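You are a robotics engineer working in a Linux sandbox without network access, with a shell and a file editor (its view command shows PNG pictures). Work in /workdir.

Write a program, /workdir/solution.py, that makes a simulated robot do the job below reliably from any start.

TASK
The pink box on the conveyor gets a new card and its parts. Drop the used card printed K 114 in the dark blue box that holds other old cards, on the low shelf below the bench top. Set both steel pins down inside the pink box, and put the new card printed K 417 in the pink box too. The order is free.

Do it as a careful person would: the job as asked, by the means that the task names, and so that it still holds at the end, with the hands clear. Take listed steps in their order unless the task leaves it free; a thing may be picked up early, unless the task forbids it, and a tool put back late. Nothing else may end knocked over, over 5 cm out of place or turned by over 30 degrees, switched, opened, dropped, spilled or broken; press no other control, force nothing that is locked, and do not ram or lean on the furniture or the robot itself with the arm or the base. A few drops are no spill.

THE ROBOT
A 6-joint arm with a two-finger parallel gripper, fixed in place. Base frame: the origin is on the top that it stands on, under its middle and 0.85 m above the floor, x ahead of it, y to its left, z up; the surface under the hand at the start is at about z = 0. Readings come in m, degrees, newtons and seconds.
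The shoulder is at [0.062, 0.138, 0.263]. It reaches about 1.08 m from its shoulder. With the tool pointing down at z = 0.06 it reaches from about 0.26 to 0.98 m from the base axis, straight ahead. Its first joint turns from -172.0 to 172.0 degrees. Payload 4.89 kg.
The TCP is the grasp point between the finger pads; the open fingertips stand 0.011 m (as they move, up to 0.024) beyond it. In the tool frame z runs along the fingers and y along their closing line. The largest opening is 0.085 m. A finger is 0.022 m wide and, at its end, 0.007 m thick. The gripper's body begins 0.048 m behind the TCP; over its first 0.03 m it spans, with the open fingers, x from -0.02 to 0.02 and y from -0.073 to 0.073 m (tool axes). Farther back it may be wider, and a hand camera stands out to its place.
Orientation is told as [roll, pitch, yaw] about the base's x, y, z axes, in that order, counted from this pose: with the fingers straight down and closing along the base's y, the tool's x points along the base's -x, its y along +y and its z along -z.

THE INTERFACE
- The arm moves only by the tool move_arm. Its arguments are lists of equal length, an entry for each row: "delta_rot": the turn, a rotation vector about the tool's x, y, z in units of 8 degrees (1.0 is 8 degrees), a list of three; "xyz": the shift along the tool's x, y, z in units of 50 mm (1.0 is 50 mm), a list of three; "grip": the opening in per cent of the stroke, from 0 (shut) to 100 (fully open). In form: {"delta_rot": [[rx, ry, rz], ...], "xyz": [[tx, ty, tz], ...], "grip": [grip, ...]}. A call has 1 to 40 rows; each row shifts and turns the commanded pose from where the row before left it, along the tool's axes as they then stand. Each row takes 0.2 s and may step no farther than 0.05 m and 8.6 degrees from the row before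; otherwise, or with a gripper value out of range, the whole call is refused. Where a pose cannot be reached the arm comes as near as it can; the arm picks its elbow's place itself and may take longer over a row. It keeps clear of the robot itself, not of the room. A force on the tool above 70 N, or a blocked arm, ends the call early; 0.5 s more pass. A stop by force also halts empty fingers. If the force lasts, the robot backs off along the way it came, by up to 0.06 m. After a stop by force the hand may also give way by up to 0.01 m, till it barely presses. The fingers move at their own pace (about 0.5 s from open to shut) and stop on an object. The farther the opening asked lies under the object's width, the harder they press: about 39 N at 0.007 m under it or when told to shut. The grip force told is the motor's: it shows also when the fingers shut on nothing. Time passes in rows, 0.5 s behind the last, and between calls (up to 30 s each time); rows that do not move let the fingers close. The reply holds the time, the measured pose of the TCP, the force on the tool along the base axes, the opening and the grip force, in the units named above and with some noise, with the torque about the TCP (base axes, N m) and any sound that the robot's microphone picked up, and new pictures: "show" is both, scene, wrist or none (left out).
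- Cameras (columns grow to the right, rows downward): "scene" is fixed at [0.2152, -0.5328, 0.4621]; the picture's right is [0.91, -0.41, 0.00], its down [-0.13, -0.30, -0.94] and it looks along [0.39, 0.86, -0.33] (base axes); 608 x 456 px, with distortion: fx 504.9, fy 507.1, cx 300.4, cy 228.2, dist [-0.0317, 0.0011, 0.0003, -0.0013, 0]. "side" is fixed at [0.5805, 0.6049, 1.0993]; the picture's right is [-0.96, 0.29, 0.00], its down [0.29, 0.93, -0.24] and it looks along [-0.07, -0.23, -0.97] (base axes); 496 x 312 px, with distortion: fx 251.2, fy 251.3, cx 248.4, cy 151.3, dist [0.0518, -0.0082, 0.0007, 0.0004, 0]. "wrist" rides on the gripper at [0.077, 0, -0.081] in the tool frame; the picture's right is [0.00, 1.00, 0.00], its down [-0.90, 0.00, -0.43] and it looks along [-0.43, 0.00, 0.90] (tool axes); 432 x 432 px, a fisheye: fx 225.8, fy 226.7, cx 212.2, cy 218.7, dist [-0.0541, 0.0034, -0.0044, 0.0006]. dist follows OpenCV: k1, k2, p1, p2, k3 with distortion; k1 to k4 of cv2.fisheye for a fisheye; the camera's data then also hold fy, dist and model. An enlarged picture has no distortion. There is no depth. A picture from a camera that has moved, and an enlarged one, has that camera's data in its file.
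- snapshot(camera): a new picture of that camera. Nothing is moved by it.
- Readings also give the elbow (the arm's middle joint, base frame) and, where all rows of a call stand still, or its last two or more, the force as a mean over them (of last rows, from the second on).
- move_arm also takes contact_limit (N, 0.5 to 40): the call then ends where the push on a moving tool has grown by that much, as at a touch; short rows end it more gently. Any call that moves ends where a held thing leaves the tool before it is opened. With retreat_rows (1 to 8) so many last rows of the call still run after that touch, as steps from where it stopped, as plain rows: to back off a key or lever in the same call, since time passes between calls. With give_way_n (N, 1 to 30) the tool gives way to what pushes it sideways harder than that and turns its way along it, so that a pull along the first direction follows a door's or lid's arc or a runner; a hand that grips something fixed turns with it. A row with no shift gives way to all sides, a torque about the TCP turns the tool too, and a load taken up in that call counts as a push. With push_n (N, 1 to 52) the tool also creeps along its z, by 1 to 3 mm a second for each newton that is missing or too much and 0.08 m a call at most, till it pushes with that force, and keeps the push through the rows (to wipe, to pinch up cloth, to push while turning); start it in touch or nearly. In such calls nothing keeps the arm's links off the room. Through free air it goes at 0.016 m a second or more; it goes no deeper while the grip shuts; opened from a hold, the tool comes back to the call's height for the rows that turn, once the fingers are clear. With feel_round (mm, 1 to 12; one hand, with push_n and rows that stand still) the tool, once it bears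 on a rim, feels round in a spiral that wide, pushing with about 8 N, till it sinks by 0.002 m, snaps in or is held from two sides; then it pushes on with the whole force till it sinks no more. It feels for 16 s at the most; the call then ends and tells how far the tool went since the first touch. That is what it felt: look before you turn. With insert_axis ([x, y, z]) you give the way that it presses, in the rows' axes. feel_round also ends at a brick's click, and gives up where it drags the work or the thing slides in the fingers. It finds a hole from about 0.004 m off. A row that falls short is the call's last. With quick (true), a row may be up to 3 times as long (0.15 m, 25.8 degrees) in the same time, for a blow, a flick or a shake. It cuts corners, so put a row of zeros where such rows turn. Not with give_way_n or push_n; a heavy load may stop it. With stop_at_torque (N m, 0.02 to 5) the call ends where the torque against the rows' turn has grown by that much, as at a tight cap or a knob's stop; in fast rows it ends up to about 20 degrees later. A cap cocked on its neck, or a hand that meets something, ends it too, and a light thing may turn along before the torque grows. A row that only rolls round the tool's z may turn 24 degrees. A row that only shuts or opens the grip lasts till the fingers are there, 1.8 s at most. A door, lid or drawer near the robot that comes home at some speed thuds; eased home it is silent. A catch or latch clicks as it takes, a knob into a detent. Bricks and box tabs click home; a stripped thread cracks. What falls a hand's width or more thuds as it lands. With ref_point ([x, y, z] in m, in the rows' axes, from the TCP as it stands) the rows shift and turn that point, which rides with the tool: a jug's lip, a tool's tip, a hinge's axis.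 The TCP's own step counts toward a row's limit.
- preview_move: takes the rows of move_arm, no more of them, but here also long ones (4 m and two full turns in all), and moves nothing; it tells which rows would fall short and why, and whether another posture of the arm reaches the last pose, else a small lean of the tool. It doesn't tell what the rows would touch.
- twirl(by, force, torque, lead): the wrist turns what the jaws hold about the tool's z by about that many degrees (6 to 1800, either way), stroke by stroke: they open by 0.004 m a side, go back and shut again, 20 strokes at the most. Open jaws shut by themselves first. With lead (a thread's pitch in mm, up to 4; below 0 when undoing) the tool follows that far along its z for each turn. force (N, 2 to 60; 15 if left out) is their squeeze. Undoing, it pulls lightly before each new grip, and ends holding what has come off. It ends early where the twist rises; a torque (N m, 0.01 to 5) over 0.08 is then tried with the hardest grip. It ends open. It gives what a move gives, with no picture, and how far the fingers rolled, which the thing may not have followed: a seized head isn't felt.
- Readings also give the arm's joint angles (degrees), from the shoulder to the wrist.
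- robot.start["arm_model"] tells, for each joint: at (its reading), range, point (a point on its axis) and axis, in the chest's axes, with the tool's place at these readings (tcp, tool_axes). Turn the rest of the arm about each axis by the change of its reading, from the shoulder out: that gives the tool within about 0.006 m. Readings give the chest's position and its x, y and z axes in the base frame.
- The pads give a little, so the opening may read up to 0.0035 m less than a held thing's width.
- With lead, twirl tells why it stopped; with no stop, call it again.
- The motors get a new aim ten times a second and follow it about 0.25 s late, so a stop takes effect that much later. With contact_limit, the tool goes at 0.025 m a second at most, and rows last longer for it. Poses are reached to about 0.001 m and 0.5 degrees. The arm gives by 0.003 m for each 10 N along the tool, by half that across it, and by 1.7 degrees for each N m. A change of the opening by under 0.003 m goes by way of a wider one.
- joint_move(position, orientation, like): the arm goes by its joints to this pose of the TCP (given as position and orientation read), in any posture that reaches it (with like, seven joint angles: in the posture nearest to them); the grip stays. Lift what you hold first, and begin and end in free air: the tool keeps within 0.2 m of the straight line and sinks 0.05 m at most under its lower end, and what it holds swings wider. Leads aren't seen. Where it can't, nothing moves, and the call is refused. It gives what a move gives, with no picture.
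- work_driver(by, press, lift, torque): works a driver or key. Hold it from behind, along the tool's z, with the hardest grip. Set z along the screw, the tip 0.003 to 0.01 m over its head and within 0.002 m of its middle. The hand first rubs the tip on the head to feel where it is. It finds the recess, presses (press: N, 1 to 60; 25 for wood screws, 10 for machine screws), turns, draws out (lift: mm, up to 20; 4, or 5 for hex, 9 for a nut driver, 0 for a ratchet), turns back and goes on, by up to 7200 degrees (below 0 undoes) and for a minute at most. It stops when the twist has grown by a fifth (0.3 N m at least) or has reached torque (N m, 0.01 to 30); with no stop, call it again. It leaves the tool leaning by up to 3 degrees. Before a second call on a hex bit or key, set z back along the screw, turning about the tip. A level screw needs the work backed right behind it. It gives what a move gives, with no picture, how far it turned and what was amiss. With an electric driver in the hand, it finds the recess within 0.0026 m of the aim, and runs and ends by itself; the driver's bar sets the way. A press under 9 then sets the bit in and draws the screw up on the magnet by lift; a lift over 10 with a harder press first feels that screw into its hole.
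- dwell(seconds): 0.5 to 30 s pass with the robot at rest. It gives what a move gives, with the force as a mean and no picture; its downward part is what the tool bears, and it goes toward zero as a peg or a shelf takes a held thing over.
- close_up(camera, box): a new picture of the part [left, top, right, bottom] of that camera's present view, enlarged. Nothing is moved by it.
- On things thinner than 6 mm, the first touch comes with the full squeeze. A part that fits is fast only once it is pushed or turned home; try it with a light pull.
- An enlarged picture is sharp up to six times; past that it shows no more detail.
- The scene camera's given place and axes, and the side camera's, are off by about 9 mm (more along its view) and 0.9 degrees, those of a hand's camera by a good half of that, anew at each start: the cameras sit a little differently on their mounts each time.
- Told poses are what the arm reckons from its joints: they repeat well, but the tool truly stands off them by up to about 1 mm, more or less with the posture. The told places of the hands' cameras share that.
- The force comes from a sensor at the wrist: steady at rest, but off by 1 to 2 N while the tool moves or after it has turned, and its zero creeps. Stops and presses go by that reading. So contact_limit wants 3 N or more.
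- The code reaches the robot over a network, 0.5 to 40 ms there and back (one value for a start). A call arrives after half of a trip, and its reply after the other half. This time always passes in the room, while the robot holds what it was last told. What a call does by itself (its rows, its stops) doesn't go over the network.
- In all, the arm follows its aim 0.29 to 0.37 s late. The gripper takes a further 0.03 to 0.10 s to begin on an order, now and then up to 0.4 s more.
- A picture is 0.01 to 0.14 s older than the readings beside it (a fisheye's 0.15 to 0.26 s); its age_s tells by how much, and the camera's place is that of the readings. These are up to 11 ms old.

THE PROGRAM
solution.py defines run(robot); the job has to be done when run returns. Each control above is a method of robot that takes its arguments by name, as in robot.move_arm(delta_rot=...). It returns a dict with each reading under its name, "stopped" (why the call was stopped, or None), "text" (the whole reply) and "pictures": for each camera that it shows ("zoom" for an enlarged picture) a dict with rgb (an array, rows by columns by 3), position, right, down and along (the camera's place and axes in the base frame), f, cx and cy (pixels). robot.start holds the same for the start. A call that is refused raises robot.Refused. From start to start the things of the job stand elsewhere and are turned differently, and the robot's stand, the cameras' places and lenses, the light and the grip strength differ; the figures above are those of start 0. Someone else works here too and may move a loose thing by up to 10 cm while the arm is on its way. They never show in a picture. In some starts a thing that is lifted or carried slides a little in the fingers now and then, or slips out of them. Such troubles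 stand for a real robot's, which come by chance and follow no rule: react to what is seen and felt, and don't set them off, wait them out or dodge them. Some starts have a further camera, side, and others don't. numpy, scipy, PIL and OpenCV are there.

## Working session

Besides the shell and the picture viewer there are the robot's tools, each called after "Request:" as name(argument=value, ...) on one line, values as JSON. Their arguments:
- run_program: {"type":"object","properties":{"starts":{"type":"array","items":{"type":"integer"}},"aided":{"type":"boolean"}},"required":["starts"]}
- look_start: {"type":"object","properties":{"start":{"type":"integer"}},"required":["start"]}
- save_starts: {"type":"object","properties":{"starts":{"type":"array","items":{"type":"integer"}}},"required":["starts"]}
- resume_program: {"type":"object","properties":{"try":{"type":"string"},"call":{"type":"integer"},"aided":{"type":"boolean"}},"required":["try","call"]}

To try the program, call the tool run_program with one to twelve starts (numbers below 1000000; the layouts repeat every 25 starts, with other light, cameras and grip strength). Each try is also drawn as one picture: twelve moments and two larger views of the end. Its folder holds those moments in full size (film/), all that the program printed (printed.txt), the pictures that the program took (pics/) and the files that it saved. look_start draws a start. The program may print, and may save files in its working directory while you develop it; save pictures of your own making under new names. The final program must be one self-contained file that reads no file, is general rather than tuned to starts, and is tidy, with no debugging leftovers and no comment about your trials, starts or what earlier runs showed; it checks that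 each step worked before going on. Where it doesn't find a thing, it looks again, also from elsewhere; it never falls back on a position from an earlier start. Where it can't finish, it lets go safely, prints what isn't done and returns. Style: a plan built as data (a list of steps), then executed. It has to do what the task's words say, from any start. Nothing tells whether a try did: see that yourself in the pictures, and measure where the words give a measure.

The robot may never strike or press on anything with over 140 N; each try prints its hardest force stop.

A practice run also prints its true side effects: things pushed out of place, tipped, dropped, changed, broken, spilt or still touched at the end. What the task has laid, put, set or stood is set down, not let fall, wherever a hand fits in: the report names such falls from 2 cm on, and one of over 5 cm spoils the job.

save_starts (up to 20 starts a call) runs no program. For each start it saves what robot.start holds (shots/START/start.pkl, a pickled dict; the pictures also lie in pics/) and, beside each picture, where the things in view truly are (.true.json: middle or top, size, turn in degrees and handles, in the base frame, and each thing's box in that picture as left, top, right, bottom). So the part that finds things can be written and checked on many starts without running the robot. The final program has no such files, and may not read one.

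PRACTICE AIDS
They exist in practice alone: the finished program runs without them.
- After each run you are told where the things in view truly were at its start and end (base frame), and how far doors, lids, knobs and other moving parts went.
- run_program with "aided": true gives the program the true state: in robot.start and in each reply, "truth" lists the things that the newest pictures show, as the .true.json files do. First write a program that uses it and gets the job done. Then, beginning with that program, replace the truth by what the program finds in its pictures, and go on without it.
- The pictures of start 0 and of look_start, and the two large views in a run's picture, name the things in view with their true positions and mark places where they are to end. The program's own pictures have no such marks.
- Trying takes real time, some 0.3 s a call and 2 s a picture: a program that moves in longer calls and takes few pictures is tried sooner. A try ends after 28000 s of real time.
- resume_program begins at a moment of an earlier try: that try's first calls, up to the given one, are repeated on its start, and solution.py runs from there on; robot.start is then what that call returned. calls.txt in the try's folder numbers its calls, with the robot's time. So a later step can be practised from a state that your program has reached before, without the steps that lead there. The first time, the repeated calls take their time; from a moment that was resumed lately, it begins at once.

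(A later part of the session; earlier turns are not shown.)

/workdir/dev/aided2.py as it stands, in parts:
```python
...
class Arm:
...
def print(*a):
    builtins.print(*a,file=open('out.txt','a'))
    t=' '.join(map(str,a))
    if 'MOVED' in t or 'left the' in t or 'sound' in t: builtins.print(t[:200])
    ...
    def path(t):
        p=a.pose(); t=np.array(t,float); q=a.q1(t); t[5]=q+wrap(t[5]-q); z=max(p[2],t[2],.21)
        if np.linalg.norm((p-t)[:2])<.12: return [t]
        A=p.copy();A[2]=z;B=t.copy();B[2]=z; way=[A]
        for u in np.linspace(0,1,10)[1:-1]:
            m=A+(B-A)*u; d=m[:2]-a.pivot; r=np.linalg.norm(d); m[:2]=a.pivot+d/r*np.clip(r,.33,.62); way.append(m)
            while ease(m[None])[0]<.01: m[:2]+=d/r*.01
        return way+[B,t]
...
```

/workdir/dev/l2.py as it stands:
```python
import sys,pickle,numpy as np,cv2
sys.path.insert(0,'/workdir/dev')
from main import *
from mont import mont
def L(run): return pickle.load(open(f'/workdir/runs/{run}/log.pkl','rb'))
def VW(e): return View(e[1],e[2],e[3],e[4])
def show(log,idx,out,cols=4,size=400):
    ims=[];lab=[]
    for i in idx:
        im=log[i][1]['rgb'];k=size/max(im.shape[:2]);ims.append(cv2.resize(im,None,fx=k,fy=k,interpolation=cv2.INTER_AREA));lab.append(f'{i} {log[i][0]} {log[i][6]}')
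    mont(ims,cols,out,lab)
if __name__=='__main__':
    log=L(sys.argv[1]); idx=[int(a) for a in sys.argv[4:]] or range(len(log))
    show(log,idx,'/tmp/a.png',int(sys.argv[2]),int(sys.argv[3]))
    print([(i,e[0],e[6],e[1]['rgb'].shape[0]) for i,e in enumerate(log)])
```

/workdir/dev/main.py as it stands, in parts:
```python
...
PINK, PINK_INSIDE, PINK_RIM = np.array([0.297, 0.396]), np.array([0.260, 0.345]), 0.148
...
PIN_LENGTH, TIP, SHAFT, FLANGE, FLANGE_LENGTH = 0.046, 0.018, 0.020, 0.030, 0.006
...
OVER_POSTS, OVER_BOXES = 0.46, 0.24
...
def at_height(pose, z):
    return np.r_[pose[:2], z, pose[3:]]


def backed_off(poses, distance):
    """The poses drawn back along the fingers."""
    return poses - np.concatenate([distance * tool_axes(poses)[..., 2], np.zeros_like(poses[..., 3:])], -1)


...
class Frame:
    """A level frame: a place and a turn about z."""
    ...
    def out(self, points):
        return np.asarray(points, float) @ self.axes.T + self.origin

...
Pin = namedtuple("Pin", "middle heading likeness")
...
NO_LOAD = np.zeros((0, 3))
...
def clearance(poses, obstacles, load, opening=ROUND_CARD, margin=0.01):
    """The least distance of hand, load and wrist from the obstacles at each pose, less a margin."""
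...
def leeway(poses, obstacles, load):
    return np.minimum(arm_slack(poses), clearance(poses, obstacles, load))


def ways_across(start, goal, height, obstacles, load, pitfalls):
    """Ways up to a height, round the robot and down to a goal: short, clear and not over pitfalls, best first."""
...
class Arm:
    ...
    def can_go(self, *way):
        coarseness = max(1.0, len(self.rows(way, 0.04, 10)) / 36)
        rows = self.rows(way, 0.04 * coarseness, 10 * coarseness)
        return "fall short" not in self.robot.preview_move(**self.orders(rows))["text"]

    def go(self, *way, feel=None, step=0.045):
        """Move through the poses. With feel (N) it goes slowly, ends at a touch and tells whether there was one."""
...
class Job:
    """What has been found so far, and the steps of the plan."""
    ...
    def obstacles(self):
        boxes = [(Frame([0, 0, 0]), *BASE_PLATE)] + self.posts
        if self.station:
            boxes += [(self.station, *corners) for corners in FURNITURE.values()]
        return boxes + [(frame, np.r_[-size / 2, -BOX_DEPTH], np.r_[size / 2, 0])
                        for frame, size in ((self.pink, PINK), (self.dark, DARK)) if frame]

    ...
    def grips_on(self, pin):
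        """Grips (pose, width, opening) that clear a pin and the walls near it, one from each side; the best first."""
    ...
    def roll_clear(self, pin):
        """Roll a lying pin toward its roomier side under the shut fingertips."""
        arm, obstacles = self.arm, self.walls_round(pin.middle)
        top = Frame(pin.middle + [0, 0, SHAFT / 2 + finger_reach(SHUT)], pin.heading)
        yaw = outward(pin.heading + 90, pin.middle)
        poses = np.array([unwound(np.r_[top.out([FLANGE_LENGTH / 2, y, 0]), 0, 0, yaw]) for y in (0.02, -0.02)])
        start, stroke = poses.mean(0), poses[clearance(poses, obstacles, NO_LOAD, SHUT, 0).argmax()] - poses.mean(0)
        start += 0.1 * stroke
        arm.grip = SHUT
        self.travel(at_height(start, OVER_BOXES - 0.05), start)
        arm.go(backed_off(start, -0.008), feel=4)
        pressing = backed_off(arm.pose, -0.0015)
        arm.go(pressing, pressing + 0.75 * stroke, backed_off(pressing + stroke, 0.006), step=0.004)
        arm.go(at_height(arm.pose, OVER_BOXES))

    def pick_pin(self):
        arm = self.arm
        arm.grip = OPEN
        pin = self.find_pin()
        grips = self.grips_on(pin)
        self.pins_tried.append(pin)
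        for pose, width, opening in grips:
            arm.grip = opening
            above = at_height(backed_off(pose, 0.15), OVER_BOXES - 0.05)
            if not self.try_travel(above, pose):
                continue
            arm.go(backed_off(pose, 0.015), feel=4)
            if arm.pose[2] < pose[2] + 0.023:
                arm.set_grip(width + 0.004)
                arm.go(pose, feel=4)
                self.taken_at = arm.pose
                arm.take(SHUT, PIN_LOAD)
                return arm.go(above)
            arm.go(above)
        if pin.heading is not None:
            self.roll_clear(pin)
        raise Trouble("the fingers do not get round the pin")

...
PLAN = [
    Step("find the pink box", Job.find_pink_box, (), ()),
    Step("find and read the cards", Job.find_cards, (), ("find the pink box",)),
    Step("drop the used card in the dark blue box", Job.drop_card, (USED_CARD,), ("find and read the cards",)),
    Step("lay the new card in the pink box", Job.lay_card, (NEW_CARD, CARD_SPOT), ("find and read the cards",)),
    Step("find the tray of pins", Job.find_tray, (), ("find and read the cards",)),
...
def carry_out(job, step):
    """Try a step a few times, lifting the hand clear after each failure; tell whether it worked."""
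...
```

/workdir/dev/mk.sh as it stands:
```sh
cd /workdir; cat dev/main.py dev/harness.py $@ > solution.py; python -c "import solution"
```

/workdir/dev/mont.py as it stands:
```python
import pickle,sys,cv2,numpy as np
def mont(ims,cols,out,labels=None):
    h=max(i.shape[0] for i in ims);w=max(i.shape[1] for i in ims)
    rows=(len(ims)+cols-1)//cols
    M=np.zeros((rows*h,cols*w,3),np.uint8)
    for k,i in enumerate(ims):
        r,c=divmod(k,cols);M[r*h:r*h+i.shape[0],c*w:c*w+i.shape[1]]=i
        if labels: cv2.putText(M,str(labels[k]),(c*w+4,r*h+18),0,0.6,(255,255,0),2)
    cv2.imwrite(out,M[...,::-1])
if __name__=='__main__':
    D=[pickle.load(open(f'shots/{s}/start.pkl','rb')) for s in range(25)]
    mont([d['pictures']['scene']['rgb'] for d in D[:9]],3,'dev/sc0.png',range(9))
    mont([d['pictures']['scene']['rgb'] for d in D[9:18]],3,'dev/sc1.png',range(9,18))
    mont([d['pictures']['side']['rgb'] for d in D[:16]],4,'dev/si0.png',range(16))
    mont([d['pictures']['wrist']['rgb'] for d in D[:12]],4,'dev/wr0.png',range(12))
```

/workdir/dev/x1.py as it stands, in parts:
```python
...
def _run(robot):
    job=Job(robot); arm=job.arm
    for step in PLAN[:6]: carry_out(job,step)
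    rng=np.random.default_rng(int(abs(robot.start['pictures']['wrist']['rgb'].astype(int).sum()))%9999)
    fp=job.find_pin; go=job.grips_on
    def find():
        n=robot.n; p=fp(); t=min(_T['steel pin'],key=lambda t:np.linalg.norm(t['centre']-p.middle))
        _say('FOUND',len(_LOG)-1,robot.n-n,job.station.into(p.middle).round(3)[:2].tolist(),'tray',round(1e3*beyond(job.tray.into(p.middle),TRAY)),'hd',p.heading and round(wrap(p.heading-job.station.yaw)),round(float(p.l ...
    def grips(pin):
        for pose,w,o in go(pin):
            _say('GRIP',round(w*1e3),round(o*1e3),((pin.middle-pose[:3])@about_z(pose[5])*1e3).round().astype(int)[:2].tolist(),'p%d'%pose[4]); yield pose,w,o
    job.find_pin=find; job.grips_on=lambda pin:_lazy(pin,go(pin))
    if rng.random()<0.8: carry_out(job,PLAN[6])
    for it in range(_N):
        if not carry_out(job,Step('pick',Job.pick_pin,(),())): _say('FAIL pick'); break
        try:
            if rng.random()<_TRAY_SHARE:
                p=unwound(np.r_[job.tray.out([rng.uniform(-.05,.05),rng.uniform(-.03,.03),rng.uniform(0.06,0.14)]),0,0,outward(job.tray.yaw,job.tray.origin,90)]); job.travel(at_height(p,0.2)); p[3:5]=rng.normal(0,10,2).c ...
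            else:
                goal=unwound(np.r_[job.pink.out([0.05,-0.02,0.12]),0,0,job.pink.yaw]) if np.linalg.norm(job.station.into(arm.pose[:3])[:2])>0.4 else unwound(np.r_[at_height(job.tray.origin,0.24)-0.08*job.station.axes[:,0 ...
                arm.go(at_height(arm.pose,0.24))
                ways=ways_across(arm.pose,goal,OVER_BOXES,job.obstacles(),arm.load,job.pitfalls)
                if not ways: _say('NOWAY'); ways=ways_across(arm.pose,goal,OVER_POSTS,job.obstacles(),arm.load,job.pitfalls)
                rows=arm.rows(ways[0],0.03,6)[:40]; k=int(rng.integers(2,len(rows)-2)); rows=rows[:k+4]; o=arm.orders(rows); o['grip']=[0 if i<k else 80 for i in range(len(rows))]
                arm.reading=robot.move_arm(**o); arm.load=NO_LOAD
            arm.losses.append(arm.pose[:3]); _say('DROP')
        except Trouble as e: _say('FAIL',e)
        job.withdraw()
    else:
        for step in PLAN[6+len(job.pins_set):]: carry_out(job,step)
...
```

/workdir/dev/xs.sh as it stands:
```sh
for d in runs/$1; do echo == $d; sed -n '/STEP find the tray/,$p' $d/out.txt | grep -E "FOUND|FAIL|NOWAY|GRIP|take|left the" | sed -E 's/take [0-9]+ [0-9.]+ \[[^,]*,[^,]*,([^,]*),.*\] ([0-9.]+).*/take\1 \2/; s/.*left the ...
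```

```bash
cd /workdir && sh dev/xs.sh '026_*'; tail -20 runs/026_start128/out.txt | cut -c1-250; tail -5 runs/026_start128/calls.txt | cut -c1-300
```

```text
== runs/026_start104

F 18 5 [0.664, -0.615] tray -32 hd None 0.67 err 1 tilt 0 G 20 40 [0, 0] p0 take 0.0447 0.0192 
F 22 5 [0.715, -0.617] tray -31 hd None 0.63 err 1 tilt 0 G 20 40 [0, 0] p0 take 0.0449 0.0195 
F 24 5 [0.754, -0.642] tray -25 hd None 0.57 err 1 tilt 0 G 20 40 [0, 0] p0 take 0.0448 0.0195 
F 27 9 [0.701, -0.568] tray -30 hd 96 0.53 err 2 tilt 97 G 20 40 [0, 0] p0 take 0.0286 0.0198 
F 30 9 [0.756, -0.602] tray -50 hd 174 0.43 err 1 tilt 97 G 20 40 [6, 0] p0 take 0.0285 0.0195 
F 33 9 [0.678, -0.587] tray -41 hd 174 0.52 err 1 tilt 97 G 20 40 [6, 0] p0 take 0.0288 0.0195 
F 39 18 [0.447, -0.283] tray 230 hd None 0.34 err 2 tilt 0 G 20 40 [0, 0] p-15 take 0.0405 0.0195 
F 42 9 [0.671, -0.624] tray -33 hd -162 0.51 err 1 tilt 97 G 20 31 [-1, -4] p0 G 20 31 [1, 4] p0 take 0.0288 0.0192 
F 45 9 [0.658, -0.617] tray -39 hd -54 0.55 err 1 tilt 97 G 20 40 [0, -4] p0 take 0.0286 0.0192 
F 51 18 [0.38, -0.182] tray 306 hd -144 0.4 err 2 tilt 68 
F 58 22 [0.38, -0.176] tray 312 hd -144 0.38 err 1 tilt 68 
F 65 22 [0.382, -0.167] tray 322 hd -144 0.4 err 2 tilt 68 G 46 66 [-9, 2] p30 take 0.0206 0.0518
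== runs/026_start128

F 18 5 [0.669, -0.635] tray -33 hd None 0.67 err 2 tilt 0 G 20 40 [0, 0] p0 take 0.0449 0.0191 
F 22 5 [0.719, -0.638] tray -31 hd None 0.55 err 1 tilt 0 G 20 40 [0, 0] p0 take 0.0455 0.0195 
F 25 9 [0.675, -0.595] tray -40 hd 162 0.55 err 2 tilt 97 G 20 31 [6, 0] p0 take 0.0291 0.0191 
F 32 22 [0.313, -0.171] tray 378 hd 78 0.46 err 32 tilt 150 G 20 40 [-12, 0] p0 take 0.024 0.0 
F 38 18 [0.326, -0.128] tray 421 hd -48 0.28 err 2 tilt 121 G 20 40 [6, 0] p0 take 0.024 0.0191 
F 44 18 [0.692, -0.525] tray 24 hd 36 0.4 err 2 tilt 97 G 20 40 [-13, -1] p0 take 0.0251 0.0191 FAIL the arm fell short of its aim
== runs/026_start130

F 19 5 [0.662, -0.544] tray -33 hd None 0.7 err 1 tilt 0 G 20 40 [0, 0] p0 take 0.0447 0.0191 SLIP 
F 21 5 [0.712, -0.547] tray -31 hd None 0.58 err 0 tilt 0 G 20 40 [0, 0] p0 take 0.0456 0.0195 
F 29 18 [0.486, -0.297] tray 161 hd None 0.4 err 1 tilt 0 G 20 40 [0, 0] p-15 take 0.0412 0.0199 
F 32 9 [0.649, -0.478] tray -20 hd -174 0.53 err 1 tilt 97 G 46 57 [6, 4] p0 take 0.0261 0.046 
F 34 5 [0.711, -0.502] tray -46 hd None 0.54 err 2 tilt 0 G 20 40 [0, 0] p0 take 0.0454 0.0199 
F 36 5 [0.751, -0.526] tray -32 hd None 0.52 err 2 tilt 0 G 20 40 [0, 0] p-15 take 0.0452 0.0195 
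F 38 5 [0.63, -0.562] tray -22 hd None 0.63 err 2 tilt 0 G 20 40 [0, 0] p0 take 0.0455 0.0199 
F 47 30 [0.585, -0.389] tray 76 hd 0 0.26 err 4 tilt 97 G 20 40 [12, 0] p0 take 0.0246 0.0191 SLIP 
F 57 34 [0.563, -0.384] tray 80 hd 174 0.5 err 2 tilt 97 G 20 40 [4, 1] p30 G 20 40 [-4, -1] p-30 
F 67 34 [0.563, -0.384] tray 81 hd 174 0.47 err 2 tilt 97 G 20 40 [4, 1] p30 G 20 40 [-4, -1] p-30 FAIL pick
  178 spot_pins [(0.28, 267, [1.5, 1.6, -2.0])] 0.3s
FOUND 38 18 [0.326, -0.128] tray 421 hd -48 0.28 err 2 tilt 121
GRIP 20 40 [6, 0] p0
  stop 181 310.2 stopped in row 8: the force on the tool changed by as much as was aske [0.7768, 0.0264, 0.0229] [-0.2, 0.5, -0.3] 0.0399 0.0 None
  stop 183 312.6 stopped in row 1: the force on the tool changed by as much as was aske [0.7769, 0.0266, 0.0236] [-0.4, 0.5, 1.0] 0.0241 0.4 None
  take 184 314.0 [0.7765, 0.0271, 0.024, 0.5, -0.2, 86.8] 0.0191 26.3
DROP
STEP pick 187 323.4
  190 match_box ('is_red', 0.88, 134, ([1.2, 0.7, 17.0], -45.0)) 0.4s
  192 spot_pins [] 0.8s
  195 spot_changes [(0.16, 16), (0.101, 128), (0.088, 91), (0.078, 358), (0.056, 457)] 0.2s
  198 spot_changes [(0.134, 29), (0.105, 529), (0.086, 281), (0.083, 368), (0.053, 309)] 0.2s
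  201 spot_changes [(0.13, 5), (0.104, 532), (0.085, 296), (0.078, 495), (0.07, 216)] 0.2s
  205 spot_pins [(0.4, -9, [1.9, -0.3, 1.0])] 0.3s
FOUND 44 18 [0.692, -0.525] tray 24 hd 36 0.4 err 2 tilt 97
GRIP 20 40 [-13, -1] p0
  stop 210 356.9 stopped in row 2: the force on the tool changed by as much as was aske [0.7678, -0.5059, 0.0249] [-0.7, 0.3, 0.6] 0.0241 0.1 None
  take 211 358.3 [0.7679, -0.5058, 0.0251, 0.0, 0.1, 2.9] 0.0191 25.9
  route 213 360.9 [[0.7, -0.51], [0.67, -0.53], [0.64, -0.55], [0.64, -0.57], [0.66, -0.58], [0.69, -0.59], [0.74, -0.6]]
FAIL the arm fell short of its aim
212 360.9 s move_arm
213 361.0 s preview_move
214 364.8 s move_arm
215 366.2 s move_arm
216 367.4 s move_arm
```

```bash
cd /workdir && python dev/l2.py 026_start130 4 400 40 41 42 43 44 45 46 47 56 57 66 67 >/dev/null; sed -n '/FOUND 38/,$p' runs/026_start130/out.txt | cut -c1-220
```

```text
FOUND 38 5 [0.63, -0.562] tray -22 hd None 0.63 err 2 tilt 0
GRIP 20 40 [0, 0] p0
  take 211 382.3 [0.8362, 0.1432, 0.0455, -0.4, 0.3, 91.3] 0.0199 29.2
DROP
STEP pick 214 389.0
  217 match_box ('is_red', 0.91, 0, ([-1.2, 0.0, 17.0], 0.0)) 0.4s
  219 spot_pins [(0.2, 121, [170.7, -175.5, 4.0])] 0.8s
  223 spot_pins [] 0.3s
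  226 spot_changes [(0.465, 264), (0.356, 187), (0.318, 225), (0.161, 16), (0.145, 102)] 0.2s
  229 spot_changes [(0.514, 199), (0.377, 86), (0.233, 17), (0.223, 199), (0.206, 296)] 0.2s
  232 spot_changes [(0.215, 333), (0.199, 381), (0.155, 6), (0.109, 403), (0.076, 218)] 0.2s
  236 spot_pins [] 0.3s
  240 spot_pins [] 0.3s
  244 spot_pins [(0.26, 1, [-2.9, -2.6, 0.0])] 0.3s
FOUND 47 30 [0.585, -0.389] tray 76 hd 0 0.26 err 4 tilt 97
GRIP 20 40 [12, 0] p0
  stop 249 436.9 stopped in row 2: the force on the tool changed by as much as was aske [0.8018, 0.3171, 0.0243] [0.1, 0.0, 0.4] 0.0244 0.0 None
  take 250 438.3 [0.8018, 0.3172, 0.0246, 0.0, 0.0, 181.0] 0.0191 29.2
  stop 252 441.8 stopped in row 1: the held thing left the tool; the commanded pose is  [0.8007, 0.3165, 0.19] [-0.3, 0.2, 0.6] 0.0 21.8 None
  256 match_box ('is_red', 0.86, 0, ([-3.7, -1.6, 17.0], 0.0)) 0.5s
  258 spot_pins [] 0.8s
  261 spot_changes [(0.462, 284), (0.344, 193), (0.318, 248), (0.149, 17), (0.138, 108)] 0.2s
  264 spot_changes [(0.482, 208), (0.374, 96), (0.206, 222), (0.107, 325), (0.066, 25)] 0.2s
  267 spot_changes [(0.184, 319), (0.159, 5), (0.061, 277), (0.06, 101), (0.055, 221)] 0.2s
  271 spot_pins [] 0.4s
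  275 spot_pins [] 0.4s
  279 spot_pins [] 0.4s
  283 spot_pins [] 0.4s
  287 spot_pins [(0.5, 175, [-1.5, -0.8, 0.0])] 0.4s
FOUND 57 34 [0.563, -0.384] tray 80 hd 174 0.5 err 2 tilt 97
GRIP 20 40 [4, 1] p30
GRIP 20 40 [-4, -1] p-30
  stop 290 494.0 stopped in row 4: the force on the tool changed by as much as was aske [0.7639, 0.3221, 0.101] [0.3, -0.2, -0.5] 0.0 21.5 None
  295 match_box ('is_red', 0.88, 0, ([-3.0, 0.7, 17.0], 0.0)) 0.5s
  297 spot_pins [] 0.9s
  300 spot_changes [(0.465, 284), (0.351, 193), (0.32, 248), (0.149, 17), (0.147, 109)] 0.2s
  303 spot_changes [(0.492, 206), (0.344, 96), (0.277, 298), (0.219, 222), (0.1, 277)] 0.2s
  306 spot_changes [(0.153, 5), (0.144, 317), (0.112, 407), (0.096, 381), (0.078, 222)] 0.2s
  310 spot_pins [] 0.4s
  314 spot_pins [] 0.4s
  318 spot_pins [] 0.4s
  322 spot_pins [] 0.4s
  326 spot_pins [(0.47, 175, [-1.5, -0.8, 0.0])] 0.4s
FOUND 67 34 [0.563, -0.384] tray 81 hd 174 0.47 err 2 tilt 97
GRIP 20 40 [4, 1] p30
GRIP 20 40 [-4, -1] p-30
  stop 329 544.4 stopped in row 4: the force on the tool changed by as much as was aske [0.763, 0.3221, 0.1008] [0.2, 0.1, -0.3] 0.0 22.0 None
FAIL pick
```

View /tmp/a.png

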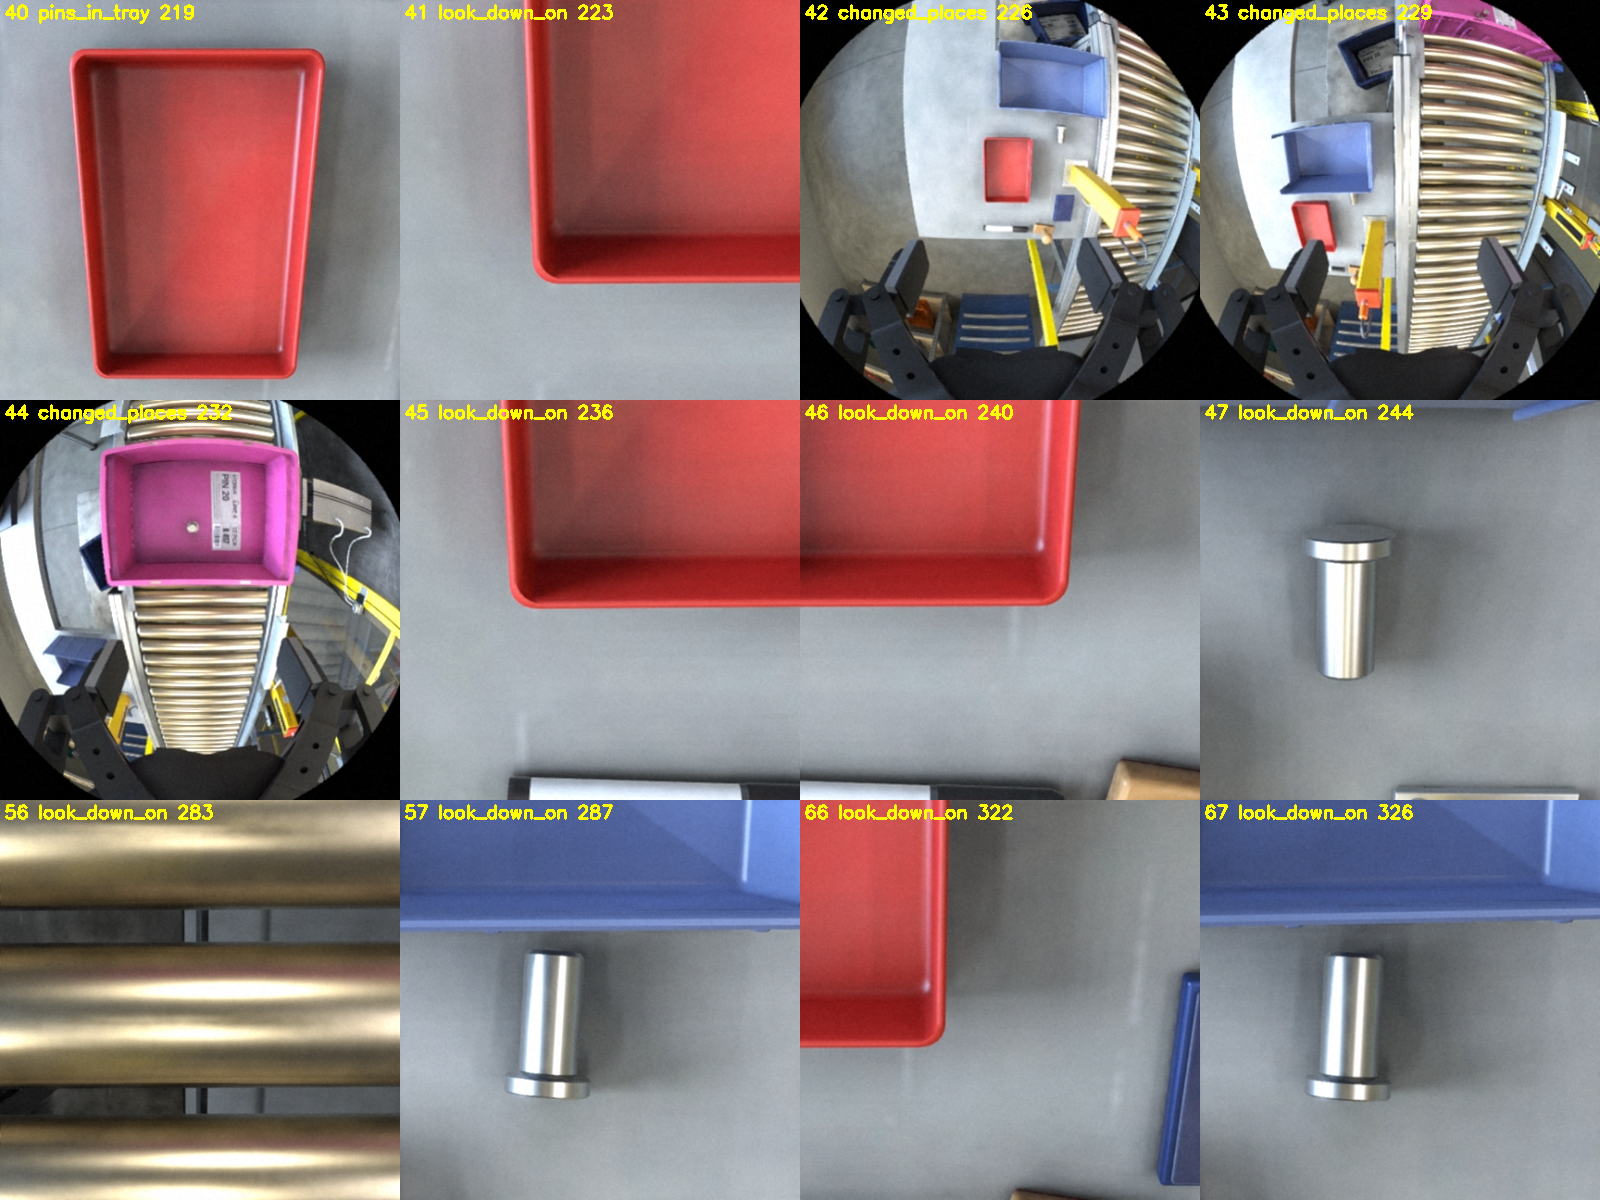

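```bash
cd /workdir && cat dev/x4.py; grep -E "spot_posts" runs/026_start130/out.txt | cut -c1-300; sed -n '/FOUND 51/,$p' runs/026_start104/out.txt | grep -E "stop|FOUND|take" | cut -c1-220
```

```text
def _run(robot):
    robot.start['pictures']=robot.snapshot(camera='wrist')['pictures']
    job=Job(robot); arm=job.arm; _J[:]=[job]
    arm.mount=np.array(MOUNT)
    job.station=Frame([0.2,0.7,0]); job.pink=Frame([0.2,0.7,PINK_RIM]); job.bin=Frame([0.661,0.275,0.125]); job.tray=Frame([0.92,0.189,0.035])
    job.posts=[(job.station,np.array([0.67,-0.345,0]),np.array([0.81,-0.29,0.39]))]
    job.pins_set=[Pin(np.array([0.243,0.685,0.027]),None,0.6)]
    for s in PLAN[7:]: carry_out(job,s)
MOUNT= [0.004309976094779788, -0.0018557105489466024, -0.005901706155591838, 0.002336159202284682, 0.0060321552161199275, -0.012699484800378516]
  9 spot_posts [([0.67, -0.34, 0.0], [0.78, -0.29, 0.39]), ([0.905, -0.395, 0.0], [1.0, -0.355, 0.39]), ([-5.9, 2.5, -74.0], 0.0), 0.91] 0.0s
  25 spot_posts [([0.895, -0.39, 0.0], [1.0, -0.355, 0.39]), ([0.665, -0.34, 0.0], [0.77, -0.26, 0.39]), ([-1.5, -2.9, -74.0], 0.0), 0.77] 0.0s
FOUND 51 18 [0.38, -0.182] tray 306 hd -144 0.4 err 2 tilt 68
  stop 286 515.7 stopped in row 7: the force on the tool changed by as much as was aske [0.5194, -0.4782, 0.0433] [-0.2, -0.1, 0.5] 0.0 25.3 None
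FOUND 58 22 [0.38, -0.176] tray 312 hd -144 0.38 err 1 tilt 68
  stop 313 562.9 stopped in row 7: the force on the tool changed by as much as was aske [0.5255, -0.4781, 0.0431] [0.5, -0.2, 0.4] 0.0 24.6 None
FOUND 65 22 [0.382, -0.167] tray 322 hd -144 0.4 err 2 tilt 68
  stop 342 614.3 stopped in row 1: the force on the tool changed by as much as was aske [0.5507, -0.4776, 0.0201] [0.0, 1.0, 1.1] 0.0518 4.1 None
  take 343 615.7 [0.551, -0.4777, 0.0206, 0.2, 29.9, 24.3] 0.0518 29.1
  stop 350 632.5 stopped in row 4: the force on the tool changed by as much as was aske [0.6201, -0.1461, 0.0428] [-0.3, 0.3, -1.6] 0.0515 28.7 None
```

```bash
cd /workdir && python - <<'E'
s=open('dev/main.py').read()
s=s.replace("""        pressing = backed_off(arm.pose, -0.0015)
        arm.go(pressing, pressing + 0.75 * stroke, backed_off(pressing + stroke, 0.006), step=0.004)
""","""        if arm.pose[2] < start[2] + PIN_LENGTH / 2:
            pressing = backed_off(arm.pose, -0.0015)
            arm.go(pressing, pressing + 0.75 * stroke, backed_off(pressing + stroke, 0.006), step=0.004)
""")
s=s.replace("above = at_height(backed_off(pose, 0.15), OVER_BOXES - 0.05)","above = at_height(backed_off(pose, 0.06), OVER_BOXES - 0.05)")
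open('dev/main.py','w').write(s)
E
cat > /tmp/t.py <<'E'
import sys; sys.path.insert(0,'/workdir/dev')
from l2 import *
log=L('026_start130'); e=log[57]
print(e[4].tolist(), e[2])
class R: start={'pictures':{'wrist':log[0][1]},'orientation':e[2][3:],'position':e[2][:3],'joint angles':[e[2][5],0],'grip_width':0.085}
job=Job(R)
job.station=Frame([0.1985,0.697,0],0.77); job.pink=Frame([0.1985,0.697,PINK_RIM],0.77); job.bin=Frame([0.661,0.275,0.125],0.77); job.tray=Frame([0.889,0.182,0.035])
job.posts=[(job.station,np.array([0.665,-0.34,0]),np.array([0.77,-0.26,0.39])),(job.station,np.array([0.895,-0.39,0]),np.array([1,-0.355,0.39]))]
pin=Pin(job.station.out([0.563,-0.384,0.013]),175,0.5)
for pose,w,o in job.grips_on(pin):
    for b in (0.15,0.06,0.03,0):
        above=at_height(backed_off(pose,b),0.19)
        print(pose.round(3),b,clearance(np.array([above,at_height(above,0.24)]),job.obstacles(),NO_LOAD).round(3),len(ways_across(job.arm.pose,above,OVER_BOXES,job.obstacles(),NO_LOAD,[])),len(ways_across(job.arm.pose,above,OVER_POSTS,job.obstacles(),NO_LOAD,[])))
E
python /tmp/t.py
```

```text
[-0.006664208468730987, -0.0016949047368515916, 0.007884213995543959, 0.007147573184716031, 0.004984725075927726, 0.00031201188510285066] [ 0.7949  0.3389  0.2392  0.1    -0.1     1.    ]
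[ 7.63e-01  3.21e-01  1.70e-02  0.00e+00  3.00e+01 -1.70e+01] 0.15 [-0.006 -0.006] 0 0
[ 7.63e-01  3.21e-01  1.70e-02  0.00e+00  3.00e+01 -1.70e+01] 0.06 [-0.003 -0.003] 0 0
[ 7.63e-01  3.21e-01  1.70e-02  0.00e+00  3.00e+01 -1.70e+01] 0.03 [0.009 0.009] 35 0
[ 7.63e-01  3.21e-01  1.70e-02  0.00e+00  3.00e+01 -1.70e+01] 0 [0.023 0.023] 42 0
[ 7.63e-01  3.21e-01  1.70e-02 -0.00e+00 -3.00e+01  1.63e+02] 0.15 [-0.006 -0.006] 0 0
[ 7.63e-01  3.21e-01  1.70e-02 -0.00e+00 -3.00e+01  1.63e+02] 0.06 [-0.003 -0.003] 0 0
[ 7.63e-01  3.21e-01  1.70e-02 -0.00e+00 -3.00e+01  1.63e+02] 0.03 [0.009 0.009] 43 0
[ 7.63e-01  3.21e-01  1.70e-02 -0.00e+00 -3.00e+01  1.63e+02] 0 [0.023 0.023] 43 0
```

```bash
cd /workdir && python - <<'E'
s=open('dev/main.py').read()
s=s.replace("""            above = at_height(backed_off(pose, 0.06), OVER_BOXES - 0.05)
""","""            starts = np.array([at_height(backed_off(pose, back), OVER_BOXES - 0.05) for back in (0.14, 0.06, 0.02)])
            above = starts[np.minimum(leeway(starts, self.obstacles(), NO_LOAD), 0.005).argmax()]
""")
open('dev/main.py','w').write(s)
s=open('dev/x1.py').read()
s=s.replace("p[3:5]=rng.normal(0,10,2).clip(-18,18); arm.go(p)","q=p.copy(); q[3:5]=rng.normal(0,10,2).clip(-18,18); p=q if arm.can_go(q,at_height(q,0.24)) else p; arm.go(p)")
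open('dev/x1.py','w').write(s)
E
cat > dev/x5.py <<'E'

def _run(robot):
    robot.start['pictures']=robot.snapshot(camera='wrist')['pictures']
    job=Job(robot); arm=job.arm; _J[:]=[job]
    arm.mount=np.array([-0.006664208468730987, -0.0016949047368515916, 0.007884213995543959, 0.007147573184716031, 0.004984725075927726, 0.00031201188510285066])
    job.station=Frame([0.1985,0.697,0],0.77); job.pink=Frame([0.1985,0.697,PINK_RIM],0.77); job.bin=Frame([0.661,0.275,0.125],0.77); job.tray=Frame([0.889,0.182,0.035])
    job.posts=[(job.station,np.array([0.665,-0.34,0]),np.array([0.77,-0.26,0.39])),(job.station,np.array([0.895,-0.39,0]),np.array([1,-0.355,0.39]))]
    job.pins_set=[Pin(np.array([0.244,0.683,0.027]),None,0.6)]
    arm.losses.append(np.array([0.8,0.3165,0.19]))
    for s in PLAN[7:]: carry_out(job,s)
E
sh dev/mk.sh dev/x5.py
```

```text
(no output)
```

Request:
resume_program(try="026_start130", call=287, aided=true)

```text
start 130: the program ran to its end; ended at 570 s after 56 calls; force stops 0; side effects: none; picture: runs/027_start130/film.png
truly, at the start (base frame, m): used card middle [0.67, 0.245, 0.125], turned 0.0 degrees; small plastic box middle [0.334, 0.418, -0.223], turned 23.0 degrees; steel pin middle [0.868, 0.163, 0.027], turned 47.0 degrees; plastic box middle [0.2, 0.7, 0.074], turned 0.0 degrees; steel pin middle [0.918, 0.16, 0.027], turned 52.0 degrees; box card middle [0.67, 0.33, 0.125], turned 0.0 degrees; right card clip middle [0.345, 0.612, 0.06], turned to -0.0 degrees (shut 0.0, open 12.0)
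truly, at the end (base frame, m): used card middle [0.306, 0.403, -0.292], turned 116.0 degrees; small plastic box middle [0.334, 0.418, -0.223], turned 23.0 degrees; steel pin middle [0.257, 0.618, 0.016], turned 84.0 degrees; plastic box middle [0.2, 0.7, 0.074], turned 0.0 degrees; steel pin middle [0.244, 0.683, 0.027], turned -41.0 degrees; box card middle [0.199, 0.767, 0.004], turned 1.0 degrees; right card clip middle [0.345, 0.612, 0.06], turned to -0.0 degrees (shut 0.0, open 12.0); conveyor roller middle [0.339, 0.705, -0.025], turned to 0.0 degrees (shut 0.0, open 360.0); conveyor roller middle [0.395, 0.705, -0.025], turned to 0.0 degrees (shut 0.0, open 360.0); conveyor roller middle [0.451, 0.705, -0.025], turned to 0.0 degrees (shut 0.0, open 360.0); clamp jaw middle [0.14, 1.007, 0.068], slid to 0.0 (shut 0.0, open 0.04); conveyor roller middle [0.505, 0.705, -0.025], turned to 0.0 degrees (shut 0.0, open 360.0); conveyor roller middle [0.003, 0.705, -0.025], turned to 0.0 degrees (shut 0.0, open 360.0)
truly, parts that move: right card clip turns from 0 (shut) to 12 (open) degrees: -0 at the start, -0 to -0 on the way, -0 at the end; conveyor roller turns from 0 (shut) to 360 (open) degrees: 0 at the start, 0 to 0 on the way, 0 at the end; conveyor roller turns from 0 (shut) to 360 (open) degrees: 0 at the start, 0 to 0 on the way, 0 at the end; conveyor roller turns from 0 (shut) to 360 (open) degrees: 0 at the start, 0 to 0 on the way, 0 at the end; conveyor roller turns from 0 (shut) to 360 (open) degrees: 0 at the start, 0 to 0 on the way, 0 at the end; conveyor roller turns from 0 (shut) to 360 (open) degrees: 0 at the start, 0 to 0 on the way, 0 at the end; conveyor roller turns from 0 (shut) to 360 (open) degrees: 0 at the start, 0 to 0 on the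 way, 0 at the end; conveyor roller turns from 0 (shut) to 360 (open) degrees: 0 at the start, 0 to 0 on the way, 0 at the end
```

```bash
cd /workdir && sh dev/mk.sh
```

```text
(no output)
```

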